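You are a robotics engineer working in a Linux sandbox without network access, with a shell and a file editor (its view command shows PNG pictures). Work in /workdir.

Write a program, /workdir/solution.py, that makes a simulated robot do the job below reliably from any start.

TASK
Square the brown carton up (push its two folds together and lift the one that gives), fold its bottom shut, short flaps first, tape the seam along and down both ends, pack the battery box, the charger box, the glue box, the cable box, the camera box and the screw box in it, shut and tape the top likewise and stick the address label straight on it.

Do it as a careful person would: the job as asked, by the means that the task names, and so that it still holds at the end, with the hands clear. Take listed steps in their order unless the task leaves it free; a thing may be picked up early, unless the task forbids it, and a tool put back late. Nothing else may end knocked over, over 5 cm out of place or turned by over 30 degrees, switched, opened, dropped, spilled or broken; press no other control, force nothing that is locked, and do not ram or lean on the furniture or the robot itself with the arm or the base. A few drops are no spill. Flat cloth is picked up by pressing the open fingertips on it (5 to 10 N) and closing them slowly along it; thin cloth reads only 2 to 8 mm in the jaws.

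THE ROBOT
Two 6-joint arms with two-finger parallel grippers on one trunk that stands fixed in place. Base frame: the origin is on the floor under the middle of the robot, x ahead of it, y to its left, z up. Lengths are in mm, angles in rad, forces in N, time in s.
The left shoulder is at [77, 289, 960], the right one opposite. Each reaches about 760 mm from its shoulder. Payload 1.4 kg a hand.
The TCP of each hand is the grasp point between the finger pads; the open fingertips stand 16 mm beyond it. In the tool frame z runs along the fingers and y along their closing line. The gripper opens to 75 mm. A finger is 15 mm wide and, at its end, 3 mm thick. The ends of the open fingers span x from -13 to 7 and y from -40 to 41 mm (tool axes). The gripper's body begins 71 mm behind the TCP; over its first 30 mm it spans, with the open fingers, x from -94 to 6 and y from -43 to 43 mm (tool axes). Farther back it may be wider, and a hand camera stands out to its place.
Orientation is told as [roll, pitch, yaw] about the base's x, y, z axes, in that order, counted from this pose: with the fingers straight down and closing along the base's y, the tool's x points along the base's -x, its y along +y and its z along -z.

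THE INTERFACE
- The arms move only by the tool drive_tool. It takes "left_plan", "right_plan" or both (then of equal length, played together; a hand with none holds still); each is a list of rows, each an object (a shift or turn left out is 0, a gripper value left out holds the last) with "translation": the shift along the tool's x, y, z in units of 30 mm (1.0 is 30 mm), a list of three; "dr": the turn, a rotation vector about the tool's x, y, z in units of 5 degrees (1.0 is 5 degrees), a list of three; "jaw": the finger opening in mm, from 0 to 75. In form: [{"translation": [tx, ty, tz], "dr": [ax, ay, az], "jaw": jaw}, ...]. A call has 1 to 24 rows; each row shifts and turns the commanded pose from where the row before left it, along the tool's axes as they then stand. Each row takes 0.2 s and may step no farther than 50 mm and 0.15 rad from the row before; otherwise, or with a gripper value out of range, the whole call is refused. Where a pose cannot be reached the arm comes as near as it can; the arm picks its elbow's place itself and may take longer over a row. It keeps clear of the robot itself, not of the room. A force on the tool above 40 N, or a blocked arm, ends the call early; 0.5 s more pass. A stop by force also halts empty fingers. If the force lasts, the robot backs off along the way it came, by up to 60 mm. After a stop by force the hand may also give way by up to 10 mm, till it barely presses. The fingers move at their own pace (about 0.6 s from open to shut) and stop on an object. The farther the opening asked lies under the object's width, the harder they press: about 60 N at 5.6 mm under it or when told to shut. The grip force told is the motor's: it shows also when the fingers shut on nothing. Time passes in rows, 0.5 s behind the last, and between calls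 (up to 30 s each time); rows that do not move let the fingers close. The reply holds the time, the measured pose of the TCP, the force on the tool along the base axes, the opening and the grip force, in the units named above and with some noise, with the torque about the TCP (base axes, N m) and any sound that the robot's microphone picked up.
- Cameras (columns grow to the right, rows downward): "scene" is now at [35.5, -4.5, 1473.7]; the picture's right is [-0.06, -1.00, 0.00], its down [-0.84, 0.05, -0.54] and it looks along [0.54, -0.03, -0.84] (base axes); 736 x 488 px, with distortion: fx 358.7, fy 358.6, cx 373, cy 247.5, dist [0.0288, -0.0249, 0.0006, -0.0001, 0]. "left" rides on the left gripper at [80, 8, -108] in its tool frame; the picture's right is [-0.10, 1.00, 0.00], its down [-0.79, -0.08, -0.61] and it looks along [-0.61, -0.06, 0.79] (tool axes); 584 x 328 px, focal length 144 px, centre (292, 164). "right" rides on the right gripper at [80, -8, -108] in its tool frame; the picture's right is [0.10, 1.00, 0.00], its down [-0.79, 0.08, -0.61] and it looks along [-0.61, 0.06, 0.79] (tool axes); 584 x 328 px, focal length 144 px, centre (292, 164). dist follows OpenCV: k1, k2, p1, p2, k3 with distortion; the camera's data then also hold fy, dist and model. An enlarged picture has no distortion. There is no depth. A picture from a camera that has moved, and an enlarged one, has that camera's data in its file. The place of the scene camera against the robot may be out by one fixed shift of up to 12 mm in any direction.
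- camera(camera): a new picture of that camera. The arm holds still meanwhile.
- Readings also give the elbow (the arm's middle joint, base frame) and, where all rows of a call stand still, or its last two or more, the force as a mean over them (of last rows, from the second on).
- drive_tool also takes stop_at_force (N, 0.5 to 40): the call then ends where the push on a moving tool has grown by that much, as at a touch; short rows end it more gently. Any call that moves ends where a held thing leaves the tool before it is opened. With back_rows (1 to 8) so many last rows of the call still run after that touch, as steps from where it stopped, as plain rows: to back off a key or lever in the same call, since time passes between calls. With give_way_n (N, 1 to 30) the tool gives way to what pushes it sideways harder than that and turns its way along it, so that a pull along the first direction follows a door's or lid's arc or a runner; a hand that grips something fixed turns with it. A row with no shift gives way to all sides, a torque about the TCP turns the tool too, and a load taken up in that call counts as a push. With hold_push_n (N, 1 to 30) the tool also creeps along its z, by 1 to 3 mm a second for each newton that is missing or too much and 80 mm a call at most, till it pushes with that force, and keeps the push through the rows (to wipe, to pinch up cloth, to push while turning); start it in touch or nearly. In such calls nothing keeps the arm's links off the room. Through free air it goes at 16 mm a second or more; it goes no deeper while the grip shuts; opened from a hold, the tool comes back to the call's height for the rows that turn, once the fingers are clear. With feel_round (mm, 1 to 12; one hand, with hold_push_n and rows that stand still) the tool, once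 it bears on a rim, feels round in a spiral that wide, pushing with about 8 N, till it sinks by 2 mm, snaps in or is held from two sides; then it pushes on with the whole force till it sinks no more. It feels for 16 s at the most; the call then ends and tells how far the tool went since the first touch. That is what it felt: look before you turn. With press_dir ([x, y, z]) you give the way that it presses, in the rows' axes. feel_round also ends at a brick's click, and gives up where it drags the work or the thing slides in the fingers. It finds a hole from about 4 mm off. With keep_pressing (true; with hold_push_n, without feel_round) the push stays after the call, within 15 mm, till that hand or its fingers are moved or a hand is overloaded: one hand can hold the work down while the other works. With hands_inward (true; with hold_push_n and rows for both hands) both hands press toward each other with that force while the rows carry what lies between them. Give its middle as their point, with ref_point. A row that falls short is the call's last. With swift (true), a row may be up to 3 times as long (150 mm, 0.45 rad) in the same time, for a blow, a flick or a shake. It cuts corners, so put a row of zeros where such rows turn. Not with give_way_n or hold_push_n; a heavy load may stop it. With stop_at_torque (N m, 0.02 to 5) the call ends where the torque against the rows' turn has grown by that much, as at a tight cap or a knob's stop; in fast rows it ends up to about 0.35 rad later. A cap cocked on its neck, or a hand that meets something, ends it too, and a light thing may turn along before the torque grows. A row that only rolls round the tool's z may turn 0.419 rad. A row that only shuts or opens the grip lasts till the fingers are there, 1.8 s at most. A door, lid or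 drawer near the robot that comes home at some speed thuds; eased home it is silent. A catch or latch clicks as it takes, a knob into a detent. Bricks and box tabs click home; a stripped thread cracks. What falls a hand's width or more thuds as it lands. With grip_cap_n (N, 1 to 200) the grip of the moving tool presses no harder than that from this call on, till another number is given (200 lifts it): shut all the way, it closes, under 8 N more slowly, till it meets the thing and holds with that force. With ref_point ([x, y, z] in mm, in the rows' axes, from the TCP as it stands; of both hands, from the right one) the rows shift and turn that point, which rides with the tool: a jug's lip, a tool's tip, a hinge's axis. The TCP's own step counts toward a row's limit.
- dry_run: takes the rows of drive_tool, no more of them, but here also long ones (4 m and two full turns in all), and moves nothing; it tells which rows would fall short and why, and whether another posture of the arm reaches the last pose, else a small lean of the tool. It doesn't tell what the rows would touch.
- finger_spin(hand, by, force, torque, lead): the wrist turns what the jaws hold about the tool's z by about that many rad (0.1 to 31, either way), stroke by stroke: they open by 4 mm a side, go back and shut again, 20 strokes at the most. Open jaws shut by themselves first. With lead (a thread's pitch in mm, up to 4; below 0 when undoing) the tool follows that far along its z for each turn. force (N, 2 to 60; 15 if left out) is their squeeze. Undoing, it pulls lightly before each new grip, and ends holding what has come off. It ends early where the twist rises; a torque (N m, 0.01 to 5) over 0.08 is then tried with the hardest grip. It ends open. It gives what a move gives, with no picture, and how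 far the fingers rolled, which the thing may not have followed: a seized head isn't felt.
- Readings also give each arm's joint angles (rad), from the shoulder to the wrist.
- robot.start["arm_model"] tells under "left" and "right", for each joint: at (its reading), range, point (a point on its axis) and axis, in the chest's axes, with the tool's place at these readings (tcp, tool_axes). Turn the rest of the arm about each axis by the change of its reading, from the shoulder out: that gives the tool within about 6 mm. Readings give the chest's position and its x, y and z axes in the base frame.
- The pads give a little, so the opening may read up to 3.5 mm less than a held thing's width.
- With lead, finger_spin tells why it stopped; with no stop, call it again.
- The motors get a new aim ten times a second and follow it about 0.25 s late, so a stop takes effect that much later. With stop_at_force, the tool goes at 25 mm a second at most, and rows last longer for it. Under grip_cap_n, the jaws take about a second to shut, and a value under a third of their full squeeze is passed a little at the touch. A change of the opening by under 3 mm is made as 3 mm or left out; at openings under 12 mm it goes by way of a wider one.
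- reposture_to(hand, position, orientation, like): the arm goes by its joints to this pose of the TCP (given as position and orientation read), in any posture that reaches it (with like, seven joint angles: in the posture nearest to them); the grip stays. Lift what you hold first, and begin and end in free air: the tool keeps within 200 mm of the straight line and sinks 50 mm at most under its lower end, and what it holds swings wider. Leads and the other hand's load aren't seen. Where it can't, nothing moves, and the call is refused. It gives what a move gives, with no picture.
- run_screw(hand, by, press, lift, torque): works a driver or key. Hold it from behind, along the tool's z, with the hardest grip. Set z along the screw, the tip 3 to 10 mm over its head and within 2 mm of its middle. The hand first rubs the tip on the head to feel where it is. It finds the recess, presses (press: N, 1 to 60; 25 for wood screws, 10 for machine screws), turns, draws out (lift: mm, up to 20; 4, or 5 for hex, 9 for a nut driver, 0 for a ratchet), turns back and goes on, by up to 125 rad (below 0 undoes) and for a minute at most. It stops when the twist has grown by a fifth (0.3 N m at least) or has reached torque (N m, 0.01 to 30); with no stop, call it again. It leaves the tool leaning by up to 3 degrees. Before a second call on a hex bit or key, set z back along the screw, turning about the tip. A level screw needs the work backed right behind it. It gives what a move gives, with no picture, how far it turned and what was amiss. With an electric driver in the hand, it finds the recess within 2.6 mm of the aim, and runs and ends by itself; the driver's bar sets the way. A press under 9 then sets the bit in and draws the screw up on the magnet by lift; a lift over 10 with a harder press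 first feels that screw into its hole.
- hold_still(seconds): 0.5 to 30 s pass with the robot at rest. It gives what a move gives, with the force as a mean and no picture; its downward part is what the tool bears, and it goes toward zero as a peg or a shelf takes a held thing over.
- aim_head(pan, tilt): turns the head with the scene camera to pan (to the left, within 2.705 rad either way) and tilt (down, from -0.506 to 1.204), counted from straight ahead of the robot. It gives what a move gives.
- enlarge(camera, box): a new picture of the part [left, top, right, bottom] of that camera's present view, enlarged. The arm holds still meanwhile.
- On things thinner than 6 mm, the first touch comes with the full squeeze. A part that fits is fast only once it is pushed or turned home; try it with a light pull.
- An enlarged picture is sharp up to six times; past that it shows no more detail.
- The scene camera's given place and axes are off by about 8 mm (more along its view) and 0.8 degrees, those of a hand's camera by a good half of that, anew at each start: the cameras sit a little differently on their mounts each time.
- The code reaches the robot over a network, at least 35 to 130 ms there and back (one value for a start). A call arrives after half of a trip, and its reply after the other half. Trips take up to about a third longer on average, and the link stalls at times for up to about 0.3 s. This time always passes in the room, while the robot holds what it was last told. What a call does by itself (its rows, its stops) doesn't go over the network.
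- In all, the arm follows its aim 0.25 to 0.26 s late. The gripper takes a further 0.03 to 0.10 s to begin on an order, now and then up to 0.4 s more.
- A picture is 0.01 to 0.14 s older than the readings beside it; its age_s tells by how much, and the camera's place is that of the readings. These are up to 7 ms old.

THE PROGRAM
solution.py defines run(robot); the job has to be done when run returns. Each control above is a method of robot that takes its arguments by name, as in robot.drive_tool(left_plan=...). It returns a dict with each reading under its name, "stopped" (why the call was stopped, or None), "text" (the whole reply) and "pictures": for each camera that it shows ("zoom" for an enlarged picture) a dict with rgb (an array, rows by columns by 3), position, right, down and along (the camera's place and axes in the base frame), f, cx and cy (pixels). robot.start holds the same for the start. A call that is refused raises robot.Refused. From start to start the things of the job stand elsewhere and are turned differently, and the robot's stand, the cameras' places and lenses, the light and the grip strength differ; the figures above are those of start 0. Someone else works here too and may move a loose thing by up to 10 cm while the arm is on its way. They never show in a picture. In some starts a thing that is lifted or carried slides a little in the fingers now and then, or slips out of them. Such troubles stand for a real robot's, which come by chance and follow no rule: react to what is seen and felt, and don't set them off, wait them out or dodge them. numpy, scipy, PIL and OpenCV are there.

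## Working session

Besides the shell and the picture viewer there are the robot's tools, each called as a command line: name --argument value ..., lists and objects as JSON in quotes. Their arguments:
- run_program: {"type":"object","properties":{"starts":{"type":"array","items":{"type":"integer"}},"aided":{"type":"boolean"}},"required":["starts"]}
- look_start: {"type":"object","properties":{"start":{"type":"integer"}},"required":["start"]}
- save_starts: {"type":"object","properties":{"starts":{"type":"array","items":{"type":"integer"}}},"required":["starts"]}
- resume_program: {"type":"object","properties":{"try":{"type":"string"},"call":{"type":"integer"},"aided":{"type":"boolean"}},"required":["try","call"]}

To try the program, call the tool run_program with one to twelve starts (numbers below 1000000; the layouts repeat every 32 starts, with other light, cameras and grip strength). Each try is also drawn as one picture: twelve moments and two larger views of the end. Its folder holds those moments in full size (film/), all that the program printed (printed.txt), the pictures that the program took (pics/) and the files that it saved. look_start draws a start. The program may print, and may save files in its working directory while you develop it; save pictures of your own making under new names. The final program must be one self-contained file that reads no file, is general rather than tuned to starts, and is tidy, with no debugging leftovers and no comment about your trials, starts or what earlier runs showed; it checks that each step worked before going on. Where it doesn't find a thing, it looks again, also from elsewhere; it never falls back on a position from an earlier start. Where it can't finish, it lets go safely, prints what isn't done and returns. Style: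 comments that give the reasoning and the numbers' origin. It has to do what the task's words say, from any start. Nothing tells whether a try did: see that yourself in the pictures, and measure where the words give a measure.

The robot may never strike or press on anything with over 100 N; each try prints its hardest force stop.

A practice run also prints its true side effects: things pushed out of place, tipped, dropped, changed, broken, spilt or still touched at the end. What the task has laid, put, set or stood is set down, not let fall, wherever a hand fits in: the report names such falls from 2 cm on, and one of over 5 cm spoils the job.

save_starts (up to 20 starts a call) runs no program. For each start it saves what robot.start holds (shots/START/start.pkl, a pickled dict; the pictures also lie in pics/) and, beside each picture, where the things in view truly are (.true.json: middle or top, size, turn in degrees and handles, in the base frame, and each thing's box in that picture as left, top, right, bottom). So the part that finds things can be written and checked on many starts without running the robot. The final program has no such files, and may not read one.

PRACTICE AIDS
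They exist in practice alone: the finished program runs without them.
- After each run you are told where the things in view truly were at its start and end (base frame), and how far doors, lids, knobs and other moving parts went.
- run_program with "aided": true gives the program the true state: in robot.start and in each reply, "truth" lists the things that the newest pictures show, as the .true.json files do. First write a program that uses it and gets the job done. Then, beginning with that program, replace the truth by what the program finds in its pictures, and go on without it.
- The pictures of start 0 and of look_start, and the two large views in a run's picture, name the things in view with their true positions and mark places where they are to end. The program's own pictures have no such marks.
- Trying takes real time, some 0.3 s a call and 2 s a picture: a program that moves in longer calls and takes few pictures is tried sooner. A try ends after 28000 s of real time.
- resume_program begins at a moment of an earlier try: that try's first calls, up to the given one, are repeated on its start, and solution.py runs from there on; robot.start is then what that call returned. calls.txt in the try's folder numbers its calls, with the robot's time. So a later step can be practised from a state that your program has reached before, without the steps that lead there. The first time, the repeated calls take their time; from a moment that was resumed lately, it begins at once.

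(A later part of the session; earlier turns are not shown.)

```bash
cd /workdir && ls && cat mk.sh && wc -l src/*.py solution.py && cat tmp/x_a.py | head -60
```

```text
build.sh
chk.sh
mk.sh
pics
rchk.sh
res.sh
rs.sh
runs
shots
solution.py
src
start0
tmp
#!/bin/bash
# mk.sh [extra files]: build solution.py from src (+ dev extras)
cd /workdir; ./build.sh src/core.py src/bot.py src/things.py src/see.py src/find.py src/room.py src/poses.py src/scene.py src/plan.py src/job.py "$@"
   221 src/bot.py
   154 src/core.py
   109 src/dbg.py
   119 src/dev.py
    83 src/find.py
   706 src/job.py
   205 src/plan.py
   195 src/poses.py
    84 src/room.py
   241 src/scene.py
   212 src/see.py
   106 src/things.py
  2332 solution.py
  4767 total
_sg=Job.see_gun_in_hand
def see_gun_in_hand(self):
    r=_sg(self);self.scene.look('scene');WATCH[:]=[watch_roller];return r
Job.see_gun_in_hand=see_gun_in_hand
_put=Job.put
def put(self,*a):
    WATCH[:]=[];_put(self,*a)
Job.put=put
_tp=Scene.sees_tape
def sees_tape(self,top):
    r=_tp(self,top);log('TAPE',r,np.round(self.dbg*100));return r
Scene.sees_tape=sees_tape
_fs=Job.fold
def fold(self,*a):
    _fs(self,*a);log('FOLDED',true_of('carton'))
Job.fold=fold
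```

run_program --starts '[2,16,17,18,20,21,22,23]' --aided true

```text
start 2: the program ran to its end; ended at 1326 s after 749 calls; force stops 0; side effects: none; picture: runs/094_start2/film.png
truly, at the start (base frame, mm): brown carton middle [475.0, -125.0, 742.0], turned -66.0 degrees; battery box middle [432.0, 261.0, 749.0], turned 111.0 degrees; brown carton inside top [435.0, -143.0, 828.0], turned -66.0 degrees; charger box middle [516.0, 243.0, 757.0], turned 87.0 degrees; glue box middle [568.0, 404.0, 753.0], turned 29.0 degrees; cable box middle [544.0, 83.0, 752.0], turned 165.0 degrees; camera box middle [444.0, 128.0, 751.0], turned -150.0 degrees; screw box middle [595.0, 165.0, 750.0], turned -164.0 degrees; address label middle [755.0, 221.0, 815.0], turned -92.0 degrees; brown carton left bottom flap middle [379.0, -129.0, 749.0], turned to 0.0 degrees (shut 90.0, open 0.0); brown carton front bottom flap middle [390.0, -163.0, 742.0], turned to 0.0 degrees (shut 90.0, open 0.0); brown carton left wall middle [461.0, -93.0, 749.0], turned to 2.0 degrees (shut 90.0, open 0.0); brown carton left top flap middle [544.0, -57.0, 749.0], turned to 0.0 degrees (shut 90.0, open 0.0); brown carton front top flap middle [561.0, -87.0, 742.0], turned to 0.0 degrees (shut 90.0, open 0.0); brown carton back bottom flap middle [458.0, -319.0, 752.0], turned to 0.0 degrees (shut 90.0, open 0.0); brown carton back wall middle [544.0, -281.0, 752.0], turned to 178.0 degrees (shut 90.0, open 0.0)
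truly, at the end (base frame, mm): brown carton middle [492.0, -38.0, 792.0], turned -45.0 degrees; address label middle [408.0, -137.0, 845.0], turned -136.0 degrees
truly, parts that move: brown carton left bottom flap turns from 90 (shut) to 0 (open) degrees: 0 at the start, 0 to 157.2 on the way, 89.7 at the end; brown carton front bottom flap turns from 90 (shut) to 0 (open) degrees: 0 at the start, -1.5 to 90.4 on the way, 90 at the end; brown carton left wall turns from 90 (shut) to 0 (open) degrees: 2 at the start, 2 to 94 on the way, 88.3 at the end; brown carton left top flap turns from 90 (shut) to 0 (open) degrees: 0 at the start, 0 to 158 on the way, 93.4 at the end; brown carton front top flap turns from 90 (shut) to 0 (open) degrees: 0 at the start, -0.5 to 90.4 on the way, 90.3 at the end; brown carton back bottom flap turns from 90 (shut) to 0 (open) degrees: 0 at the start, -1.5 to 90.3 on the way, 90 at the end; brown carton back wall turns from 90 (shut) to 0 (open) degrees: 178 at the start, 45 to 178 on the way, 91.7 at the end; brown carton back top flap turns from 90 (shut) to 0 (open) degrees: 0 at the start, 0 to 90.3 on the way, 90.2 at the end
The parcel is packed, taped and labelled.

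start 16: the program ran to its end; ended at 1959 s after 1131 calls; force stops 0; side effects: none; picture: runs/094_start16/film.png
truly, at the start (base frame, mm): brown carton middle [473.0, -89.0, 742.0], turned -79.0 degrees; battery box middle [499.0, 137.0, 749.0], turned -145.0 degrees; brown carton inside top [429.0, -97.0, 828.0], turned -79.0 degrees; charger box middle [501.0, 250.0, 757.0], turned -119.0 degrees; glue box middle [520.0, 388.0, 753.0], turned -87.0 degrees; cable box middle [605.0, 243.0, 752.0], turned -1.0 degrees; camera box middle [602.0, 406.0, 751.0], turned -20.0 degrees; screw box middle [403.0, 315.0, 750.0], turned -59.0 degrees; address label middle [754.0, 228.0, 815.0], turned -60.0 degrees; brown carton left bottom flap middle [377.0, -72.0, 749.0], turned to 0.0 degrees (shut 90.0, open 0.0); brown carton front bottom flap middle [380.0, -107.0, 742.0], turned to 0.0 degrees (shut 90.0, open 0.0); brown carton left wall middle [466.0, -54.0, 749.0], turned to 2.0 degrees (shut 90.0, open 0.0); brown carton back bottom flap middle [414.0, -274.0, 752.0], turned to 0.0 degrees (shut 90.0, open 0.0); brown carton left top flap middle [554.0, -37.0, 749.0], turned to 0.0 degrees (shut 90.0, open 0.0); brown carton back wall middle [506.0, -255.0, 752.0], turned to 178.0 degrees (shut 90.0, open 0.0); brown carton back top flap middle [598.0, -237.0, 752.0], turned to 0.0 degrees (shut 90.0, open 0.0)
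truly, at the end (base frame, mm): brown carton middle [490.0, -34.0, 792.0], turned -44.0 degrees; address label middle [754.0, 228.0, 815.0], turned -60.0 degrees
truly, parts that move: brown carton left bottom flap turns from 90 (shut) to 0 (open) degrees: 0 at the start, 0 to 155.2 on the way, 89.7 at the end; brown carton front bottom flap turns from 90 (shut) to 0 (open) degrees: 0 at the start, -1.6 to 90.4 on the way, 90 at the end; brown carton left wall turns from 90 (shut) to 0 (open) degrees: 2 at the start, 2 to 93 on the way, 89.9 at the end; brown carton back bottom flap turns from 90 (shut) to 0 (open) degrees: 0 at the start, -1.5 to 90.4 on the way, 90 at the end; brown carton left top flap turns from 90 (shut) to 0 (open) degrees: 0 at the start, 0 to 155.3 on the way, 92.2 at the end; brown carton back wall turns from 90 (shut) to 0 (open) degrees: 178 at the start, 45 to 178 on the way, 90.1 at the end; brown carton back top flap turns from 90 (shut) to 0 (open) degrees: 0 at the start, -0.8 to 90.4 on the way, 90.3 at the end; brown carton front top flap turns from 90 (shut) to 0 (open) degrees: 0 at the start, 0 to 90.4 on the way, 90.4 at the end
pack the cable box: the fingers did not close on the cable
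tape the top: the tape does not run along the seam and down both ends
tape the top: the tape does not run along the seam and down both ends
tape the top: the tape does not run along the seam and down both ends
tape the top: the tape does not run along the seam and down both ends
tape the top: the tape does not run along the seam and down both ends
tape the top: the tape does not run along the seam and down both ends
Not done: tape the top; stick the label on

start 17: the program ran to its end; ended at 1283 s after 812 calls; force stops 0; side effects: none; picture: runs/094_start17/film.png
truly, at the start (base frame, mm): battery box middle [440.0, 125.0, 749.0], turned -5.0 degrees; brown carton inside top [478.0, -110.0, 828.0], turned -105.0 degrees; charger box middle [372.0, 358.0, 757.0], turned 110.0 degrees; glue box middle [646.0, 340.0, 753.0], turned 147.0 degrees; cable box middle [500.0, 373.0, 752.0], turned -43.0 degrees; camera box middle [488.0, 252.0, 751.0], turned -101.0 degrees; screw box middle [588.0, 140.0, 750.0], turned -66.0 degrees; address label middle [699.0, 165.0, 815.0], turned -111.0 degrees; brown carton front bottom flap middle [431.0, -97.0, 742.0], turned to 0.0 degrees (shut 90.0, open 0.0); brown carton left bottom flap middle [444.0, -64.0, 749.0], turned to 0.0 degrees (shut 90.0, open 0.0); brown carton back bottom flap middle [385.0, -261.0, 752.0], turned to 0.0 degrees (shut 90.0, open 0.0); brown carton left wall middle [530.0, -88.0, 749.0], turned to 2.0 degrees (shut 90.0, open 0.0); brown carton back wall middle [476.0, -286.0, 752.0], turned to 178.0 degrees (shut 90.0, open 0.0); brown carton left top flap middle [617.0, -112.0, 749.0], turned to 0.0 degrees (shut 90.0, open 0.0); brown carton back top flap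 middle [566.0, -311.0, 752.0], turned to 0.0 degrees (shut 90.0, open 0.0); label feeder middle [723.0, 156.0, 777.0], turned -111.0 degrees
truly, at the end (base frame, mm): brown carton middle [507.0, -36.0, 792.0], turned -46.0 degrees; address label middle [701.0, 163.0, 815.0], turned -113.0 degrees
truly, parts that move: brown carton front bottom flap turns from 90 (shut) to 0 (open) degrees: 0 at the start, -0.1 to 90.4 on the way, 90 at the end; brown carton left bottom flap turns from 90 (shut) to 0 (open) degrees: 0 at the start, -0.3 to 162 on the way, 89.7 at the end; brown carton back bottom flap turns from 90 (shut) to 0 (open) degrees: 0 at the start, 0 to 90.3 on the way, 90 at the end; brown carton left wall turns from 90 (shut) to 0 (open) degrees: 2 at the start, 2 to 92.9 on the way, 88.6 at the end; brown carton back wall turns from 90 (shut) to 0 (open) degrees: 178 at the start, 45 to 178 on the way, 91.4 at the end; brown carton left top flap turns from 90 (shut) to 0 (open) degrees: 0 at the start, -0.3 to 156.5 on the way, 92.5 at the end; brown carton back top flap turns from 90 (shut) to 0 (open) degrees: 0 at the start, 0 to 90.3 on the way, 90.2 at the end; brown carton right bottom flap turns from 90 (shut) to 0 (open) degrees: -0 at the start, -0 to 152.5 on the way, 89.7 at the end
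stick the label on: the label is not on the carton
stick the label on: the label is not in sight
stick the label on: the label is not in sight
stick the label on: the label is not in sight
stick the label on: the label is not in sight
stick the label on: the label is not in sight
Not done: stick the label on

start 18: the program ran to its end; ended at 1589 s after 940 calls; force stops 0; side effects: none; picture: runs/094_start18/film.png
truly, at the start (base frame, mm): brown carton middle [364.0, -332.0, 742.0], turned -91.0 degrees; battery box middle [304.0, -118.0, 749.0], turned 38.0 degrees; brown carton inside top [320.0, -331.0, 828.0], turned -91.0 degrees; charger box middle [377.0, 21.0, 757.0], turned 16.0 degrees; glue box middle [275.0, 40.0, 753.0], turned 54.0 degrees; cable box middle [442.0, -74.0, 752.0], turned -14.0 degrees; camera box middle [328.0, 143.0, 751.0], turned 112.0 degrees; screw box middle [482.0, 42.0, 750.0], turned -46.0 degrees; address label middle [581.0, 20.0, 815.0], turned -90.0 degrees; brown carton left bottom flap middle [275.0, -295.0, 749.0], turned to 0.0 degrees (shut 90.0, open 0.0); brown carton front bottom flap middle [271.0, -330.0, 742.0], turned to 0.0 degrees (shut 90.0, open 0.0); brown carton left wall middle [365.0, -297.0, 749.0], turned to 2.0 degrees (shut 90.0, open 0.0); brown carton left top flap middle [455.0, -299.0, 749.0], turned to 0.0 degrees (shut 90.0, open 0.0); brown carton front top flap middle [458.0, -335.0, 742.0], turned to 0.0 degrees (shut 90.0, open 0.0); brown carton back bottom flap middle [267.0, -500.0, 752.0], turned to 0.0 degrees (shut 90.0, open 0.0); brown carton back wall middle [360.0, -502.0, 752.0], turned to 178.0 degrees (shut 90.0, open 0.0)
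truly, at the end (base frame, mm): brown carton middle [441.0, -124.0, 792.0], turned -45.0 degrees; address label middle [585.0, 14.0, 815.0], turned -96.0 degrees; brown carton back wall middle [316.0, -245.0, 792.0], turned to 89.2 degrees (shut 90.0, open 0.0); red tape gun middle [433.0, -679.0, 769.0], turned -2.0 degrees; brown carton back top flap middle [347.0, -215.0, 843.0], turned to 90.2 degrees (shut 90.0, open 0.0); brown carton right top flap middle [435.0, -240.0, 837.0], turned to 92.8 degrees (shut 90.0, open 0.0)
truly, parts that move: brown carton left bottom flap turns from 90 (shut) to 0 (open) degrees: 0 at the start, -1.7 to 159.4 on the way, 89.7 at the end; brown carton front bottom flap turns from 90 (shut) to 0 (open) degrees: 0 at the start, -1.6 to 90.4 on the way, 90 at the end; brown carton left wall turns from 90 (shut) to 0 (open) degrees: 2 at the start, 2 to 119.9 on the way, 90.8 at the end; brown carton left top flap turns from 90 (shut) to 0 (open) degrees: 0 at the start, 0 to 154 on the way, 91.3 at the end; brown carton front top flap turns from 90 (shut) to 0 (open) degrees: 0 at the start, 0 to 90.4 on the way, 90.3 at the end; brown carton back bottom flap turns from 90 (shut) to 0 (open) degrees: 0 at the start, -1.7 to 90.5 on the way, 90 at the end; brown carton back wall turns from 90 (shut) to 0 (open) degrees: 178 at the start, 45 to 178 on the way, 89.2 at the end; brown carton back top flap turns from 90 (shut) to 0 (open) degrees: 0 at the start, 0 to 90.4 on the way, 90.2 at the end
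pack the battery box: the carton is not where it was
stick the label on: the label is not on the carton
stick the label on: the label is not in sight
stick the label on: the label is not in sight
stick the label on: the label is not in sight
stick the label on: the label is not in sight
stick the label on: the label is not in sight
Not done: stick the label on

start 20: the program ran to its end; ended at 1584 s after 906 calls; force stops 0; side effects: none; picture: runs/094_start20/film.png
truly, at the start (base frame, mm): brown carton middle [395.0, -302.0, 742.0], turned -9.0 degrees; battery box middle [323.0, -38.0, 749.0], turned -24.0 degrees; brown carton inside top [389.0, -346.0, 828.0], turned -9.0 degrees; charger box middle [346.0, 79.0, 757.0], turned -108.0 degrees; glue box middle [499.0, 49.0, 753.0], turned -120.0 degrees; cable box middle [452.0, -96.0, 752.0], turned 103.0 degrees; camera box middle [543.0, -86.0, 751.0], turned -55.0 degrees; screw box middle [578.0, 164.0, 750.0], turned -51.0 degrees; address label middle [633.0, -51.0, 815.0], turned -83.0 degrees; brown carton left wall middle [361.0, -297.0, 749.0], turned to 2.0 degrees (shut 90.0, open 0.0); brown carton left top flap middle [375.0, -208.0, 749.0], turned to 0.0 degrees (shut 90.0, open 0.0); brown carton left bottom flap middle [347.0, -385.0, 749.0], turned to 0.0 degrees (shut 90.0, open 0.0); brown carton front top flap middle [410.0, -209.0, 742.0], turned to 0.0 degrees (shut 90.0, open 0.0); brown carton front bottom flap middle [381.0, -395.0, 742.0], turned to 0.0 degrees (shut 90.0, open 0.0); brown carton back wall middle [563.0, -328.0, 752.0], turned to 178.0 degrees (shut 90.0, open 0.0); brown carton back top flap middle [578.0, -235.0, 752.0], turned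 to 0.0 degrees (shut 90.0, open 0.0)
truly, at the end (base frame, mm): brown carton middle [396.0, -202.0, 792.0], turned -44.0 degrees; address label middle [633.0, -51.0, 815.0], turned -83.0 degrees; brown carton back wall middle [281.0, -332.0, 792.0], turned to 92.2 degrees (shut 90.0, open 0.0); brown carton back top flap middle [310.0, -301.0, 843.0], turned to 90.1 degrees (shut 90.0, open 0.0); brown carton right top flap middle [394.0, -323.0, 839.0], turned to 90.1 degrees (shut 90.0, open 0.0); brown carton left top flap middle [283.0, -212.0, 837.0], turned to 93.3 degrees (shut 90.0, open 0.0); brown carton right wall middle [426.0, -352.0, 792.0], turned to 87.8 degrees (shut 90.0, open 0.0); brown carton front top flap middle [366.0, -234.0, 843.0], turned to 90.3 degrees (shut 90.0, open 0.0); brown carton left wall middle [250.0, -183.0, 792.0], turned to 87.8 degrees (shut 90.0, open 0.0)
truly, parts that move: brown carton left wall turns from 90 (shut) to 0 (open) degrees: 2 at the start, 2 to 118.7 on the way, 87.8 at the end; brown carton left top flap turns from 90 (shut) to 0 (open) degrees: 0 at the start, -1.4 to 157.7 on the way, 93.3 at the end; brown carton left bottom flap turns from 90 (shut) to 0 (open) degrees: 0 at the start, -1.8 to 152.6 on the way, 89.7 at the end; brown carton front top flap turns from 90 (shut) to 0 (open) degrees: 0 at the start, 0 to 90.3 on the way, 90.3 at the end; brown carton front bottom flap turns from 90 (shut) to 0 (open) degrees: 0 at the start, -0.6 to 90.3 on the way, 90 at the end; brown carton back wall turns from 90 (shut) to 0 (open) degrees: 178 at the start, 45 to 178 on the way, 92.2 at the end; brown carton back top flap turns from 90 (shut) to 0 (open) degrees: 0 at the start, -0.3 to 90.3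 on the way, 90.1 at the end; brown carton right top flap turns from 90 (shut) to 0 (open) degrees: -0 at the start, -0 to 149.7 on the way, 90.1 at the end
square the carton up: a move was cut short (row 15 (row 15: the arm would meet the robot's body; short by 5.0 mm and 0.017 rad))
square the carton up: a move was cut short (row 2 (row 2: the arm would meet the robot's body; short by 5.0 mm and 0.0 rad))
backing off: a move was cut short (row 1 (row 1: the arm would meet the robot's body; short by 8.0 mm and 0.0 rad))
square the carton up: a move was cut short (row 15 (row 15: the arm would meet the robot's body; short by 5.0 mm and 0.017 rad))
square the carton up: a move was cut short (row 15 (row 15: the arm would meet the robot's body; short by 3.0 mm and 0.0 rad))
square the carton up: a move was cut short (row 15 (row 15: the arm would meet the robot's body; short by 3.0 mm and 0.0 rad))
stick the label on: a move was cut short (row 5 (row 5: the arm would meet the robot's body; short by 8.0 mm and 0.0 rad))
stick the label on: the carton is not in sight as it should be
stick the label on: the carton is not in sight as it should be
stick the label on: the carton is not in sight as it should be
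stick the label on: the carton is not in sight as it should be
stick the label on: the carton is not in sight as it should be
Not done: stick the label on

start 21: the program ran to its end; ended at 1368 s after 767 calls; force stops 0; side effects: none; picture: runs/094_start21/film.png
truly, at the start (base frame, mm): brown carton middle [437.0, -212.0, 742.0], turned -85.0 degrees; battery box middle [446.0, 323.0, 749.0], turned 21.0 degrees; brown carton inside top [393.0, -216.0, 828.0], turned -85.0 degrees; charger box middle [381.0, 109.0, 757.0], turned 30.0 degrees; glue box middle [269.0, 248.0, 753.0], turned -77.0 degrees; cable box middle [470.0, 202.0, 752.0], turned 80.0 degrees; camera box middle [277.0, -26.0, 751.0], turned 117.0 degrees; screw box middle [425.0, 12.0, 750.0], turned -100.0 degrees; address label middle [578.0, 50.0, 815.0], turned -88.0 degrees; brown carton left bottom flap middle [345.0, -185.0, 749.0], turned to 0.0 degrees (shut 90.0, open 0.0); brown carton front bottom flap middle [344.0, -220.0, 742.0], turned to 0.0 degrees (shut 90.0, open 0.0); brown carton left wall middle [435.0, -177.0, 749.0], turned to 2.0 degrees (shut 90.0, open 0.0); brown carton left top flap middle [524.0, -170.0, 749.0], turned to 0.0 degrees (shut 90.0, open 0.0); brown carton back bottom flap middle [358.0, -389.0, 752.0], turned to 0.0 degrees (shut 90.0, open 0.0); brown carton back wall middle [451.0, -382.0, 752.0], turned to 178.0 degrees (shut 90.0, open 0.0); label feeder middle [604.0, 51.0, 777.0], turned -88.0 degrees
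truly, at the end (base frame, mm): brown carton middle [431.0, -82.0, 792.0], turned -45.0 degrees; address label middle [344.0, -185.0, 845.0], turned -137.0 degrees; red tape gun middle [385.0, -570.0, 769.0], turned -6.0 degrees; brown carton back wall middle [311.0, -208.0, 792.0], turned to 92.2 degrees (shut 90.0, open 0.0); brown carton back top flap middle [342.0, -178.0, 843.0], turned to 90.0 degrees (shut 90.0, open 0.0)
truly, parts that move: brown carton left bottom flap turns from 90 (shut) to 0 (open) degrees: 0 at the start, -0.2 to 162.1 on the way, 89.7 at the end; brown carton front bottom flap turns from 90 (shut) to 0 (open) degrees: 0 at the start, -2.5 to 90.4 on the way, 90 at the end; brown carton left wall turns from 90 (shut) to 0 (open) degrees: 2 at the start, 2 to 92.9 on the way, 87.8 at the end; brown carton left top flap turns from 90 (shut) to 0 (open) degrees: 0 at the start, 0 to 161 on the way, 95.3 at the end; brown carton back bottom flap turns from 90 (shut) to 0 (open) degrees: 0 at the start, -2.9 to 90.5 on the way, 90 at the end; brown carton back wall turns from 90 (shut) to 0 (open) degrees: 178 at the start, 45 to 178 on the way, 92.2 at the end; brown carton front top flap turns from 90 (shut) to 0 (open) degrees: 0 at the start, 0 to 90.4 on the way, 89.9 at the end; brown carton back top flap turns from 90 (shut) to 0 (open) degrees: 0 at the start, 0 to 90.3 on the way, 90 at the end
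stand it upright: a move was cut short (stopped in row 4 (left hand): the arm was blocked (hand on something outside); the commanded pose is now the measured one)
The parcel is packed, taped and labelled.

start 22: the program ran to its end; ended at 1252 s after 724 calls; force stops 0; side effects: none; picture: runs/094_start22/film.png
truly, at the start (base frame, mm): brown carton middle [406.0, -47.0, 742.0], turned -84.0 degrees; battery box middle [335.0, 135.0, 749.0], turned 2.0 degrees; brown carton inside top [362.0, -52.0, 828.0], turned -84.0 degrees; charger box middle [294.0, 380.0, 757.0], turned -99.0 degrees; glue box middle [314.0, 270.0, 753.0], turned 29.0 degrees; cable box middle [465.0, 135.0, 752.0], turned -2.0 degrees; camera box middle [558.0, 332.0, 751.0], turned -69.0 degrees; screw box middle [432.0, 246.0, 750.0], turned -150.0 degrees; address label middle [615.0, 200.0, 815.0], turned -90.0 degrees; brown carton left bottom flap middle [313.0, -22.0, 749.0], turned to 0.0 degrees (shut 90.0, open 0.0); brown carton front bottom flap middle [313.0, -58.0, 742.0], turned to 0.0 degrees (shut 90.0, open 0.0); brown carton left wall middle [402.0, -12.0, 749.0], turned to 2.0 degrees (shut 90.0, open 0.0); brown carton back bottom flap middle [331.0, -226.0, 752.0], turned to 0.0 degrees (shut 90.0, open 0.0); brown carton left top flap middle [491.0, -2.0, 749.0], turned to 0.0 degrees (shut 90.0, open 0.0); brown carton back wall middle [425.0, -216.0, 752.0], turned to 178.0 degrees (shut 90.0, open 0.0); brown carton back top flap middle [518.0, -206.0, 752.0], turned to 0.0 degrees (shut 90.0, open 0.0)
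truly, at the end (base frame, mm): brown carton middle [489.0, -34.0, 792.0], turned -44.0 degrees; address label middle [403.0, -131.0, 845.0], turned -134.0 degrees; red tape gun middle [447.0, -519.0, 769.0], turned 5.0 degrees
truly, parts that move: brown carton left bottom flap turns from 90 (shut) to 0 (open) degrees: 0 at the start, 0 to 161.3 on the way, 89.7 at the end; brown carton front bottom flap turns from 90 (shut) to 0 (open) degrees: 0 at the start, -0.1 to 90.4 on the way, 90 at the end; brown carton left wall turns from 90 (shut) to 0 (open) degrees: 2 at the start, 2 to 93 on the way, 89.9 at the end; brown carton back bottom flap turns from 90 (shut) to 0 (open) degrees: 0 at the start, 0 to 90.4 on the way, 90 at the end; brown carton left top flap turns from 90 (shut) to 0 (open) degrees: 0 at the start, 0 to 150.9 on the way, 90 at the end; brown carton back wall turns from 90 (shut) to 0 (open) degrees: 178 at the start, 45 to 178 on the way, 90.1 at the end; brown carton back top flap turns from 90 (shut) to 0 (open) degrees: 0 at the start, 0 to 90.3 on the way, 90.1 at the end; brown carton front top flap turns from 90 (shut) to 0 (open) degrees: 0 at the start, 0 to 90.3 on the way, 90.2 at the end
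The parcel is packed, taped and labelled.

start 23: the program ran to its end; ended at 1341 s after 774 calls; force stops 0; side effects: none; picture: runs/094_start23/film.png
truly, at the start (base frame, mm): brown carton middle [422.0, -252.0, 742.0], turned -61.0 degrees; battery box middle [477.0, 87.0, 749.0], turned 77.0 degrees; brown carton inside top [384.0, -274.0, 828.0], turned -61.0 degrees; charger box middle [329.0, 282.0, 757.0], turned -101.0 degrees; glue box middle [539.0, 205.0, 753.0], turned 178.0 degrees; cable box middle [480.0, -25.0, 752.0], turned -8.0 degrees; camera box middle [389.0, 77.0, 751.0], turned 179.0 degrees; screw box middle [311.0, 93.0, 750.0], turned -116.0 degrees; address label middle [646.0, 76.0, 815.0], turned -87.0 degrees; brown carton left bottom flap middle [327.0, -266.0, 749.0], turned to 0.0 degrees (shut 90.0, open 0.0); brown carton left wall middle [405.0, -221.0, 749.0], turned to 2.0 degrees (shut 90.0, open 0.0); brown carton front bottom flap middle [341.0, -298.0, 742.0], turned to 0.0 degrees (shut 90.0, open 0.0); brown carton left top flap middle [484.0, -177.0, 749.0], turned to 0.0 degrees (shut 90.0, open 0.0); brown carton front top flap middle [504.0, -206.0, 742.0], turned to 0.0 degrees (shut 90.0, open 0.0); brown carton back bottom flap middle [424.0, -446.0, 752.0], turned to 0.0 degrees (shut 90.0, open 0.0); brown carton back wall middle [506.0, -400.0, 752.0], turned to 178.0 degrees (shut 90.0, open 0.0)
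truly, at the end (base frame, mm): brown carton middle [495.0, -54.0, 792.0], turned -47.0 degrees; address label middle [406.0, -147.0, 845.0], turned -136.0 degrees
truly, parts that move: brown carton left bottom flap turns from 90 (shut) to 0 (open) degrees: 0 at the start, -0.4 to 157.5 on the way, 89.7 at the end; brown carton left wall turns from 90 (shut) to 0 (open) degrees: 2 at the start, 2 to 93.6 on the way, 89 at the end; brown carton front bottom flap turns from 90 (shut) to 0 (open) degrees: 0 at the start, -0.1 to 90.4 on the way, 90 at the end; brown carton left top flap turns from 90 (shut) to 0 (open) degrees: 0 at the start, -0.3 to 159.4 on the way, 94.3 at the end; brown carton front top flap turns from 90 (shut) to 0 (open) degrees: 0 at the start, 0 to 90.5 on the way, 90.4 at the end; brown carton back bottom flap turns from 90 (shut) to 0 (open) degrees: 0 at the start, 0 to 90.4 on the way, 90 at the end; brown carton back wall turns from 90 (shut) to 0 (open) degrees: 178 at the start, 45 to 178 on the way, 91 at the end; brown carton back top flap turns from 90 (shut) to 0 (open) degrees: 0 at the start, 0 to 90.5 on the way, 90.2 at the end
The parcel is packed, taped and labelled.
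```

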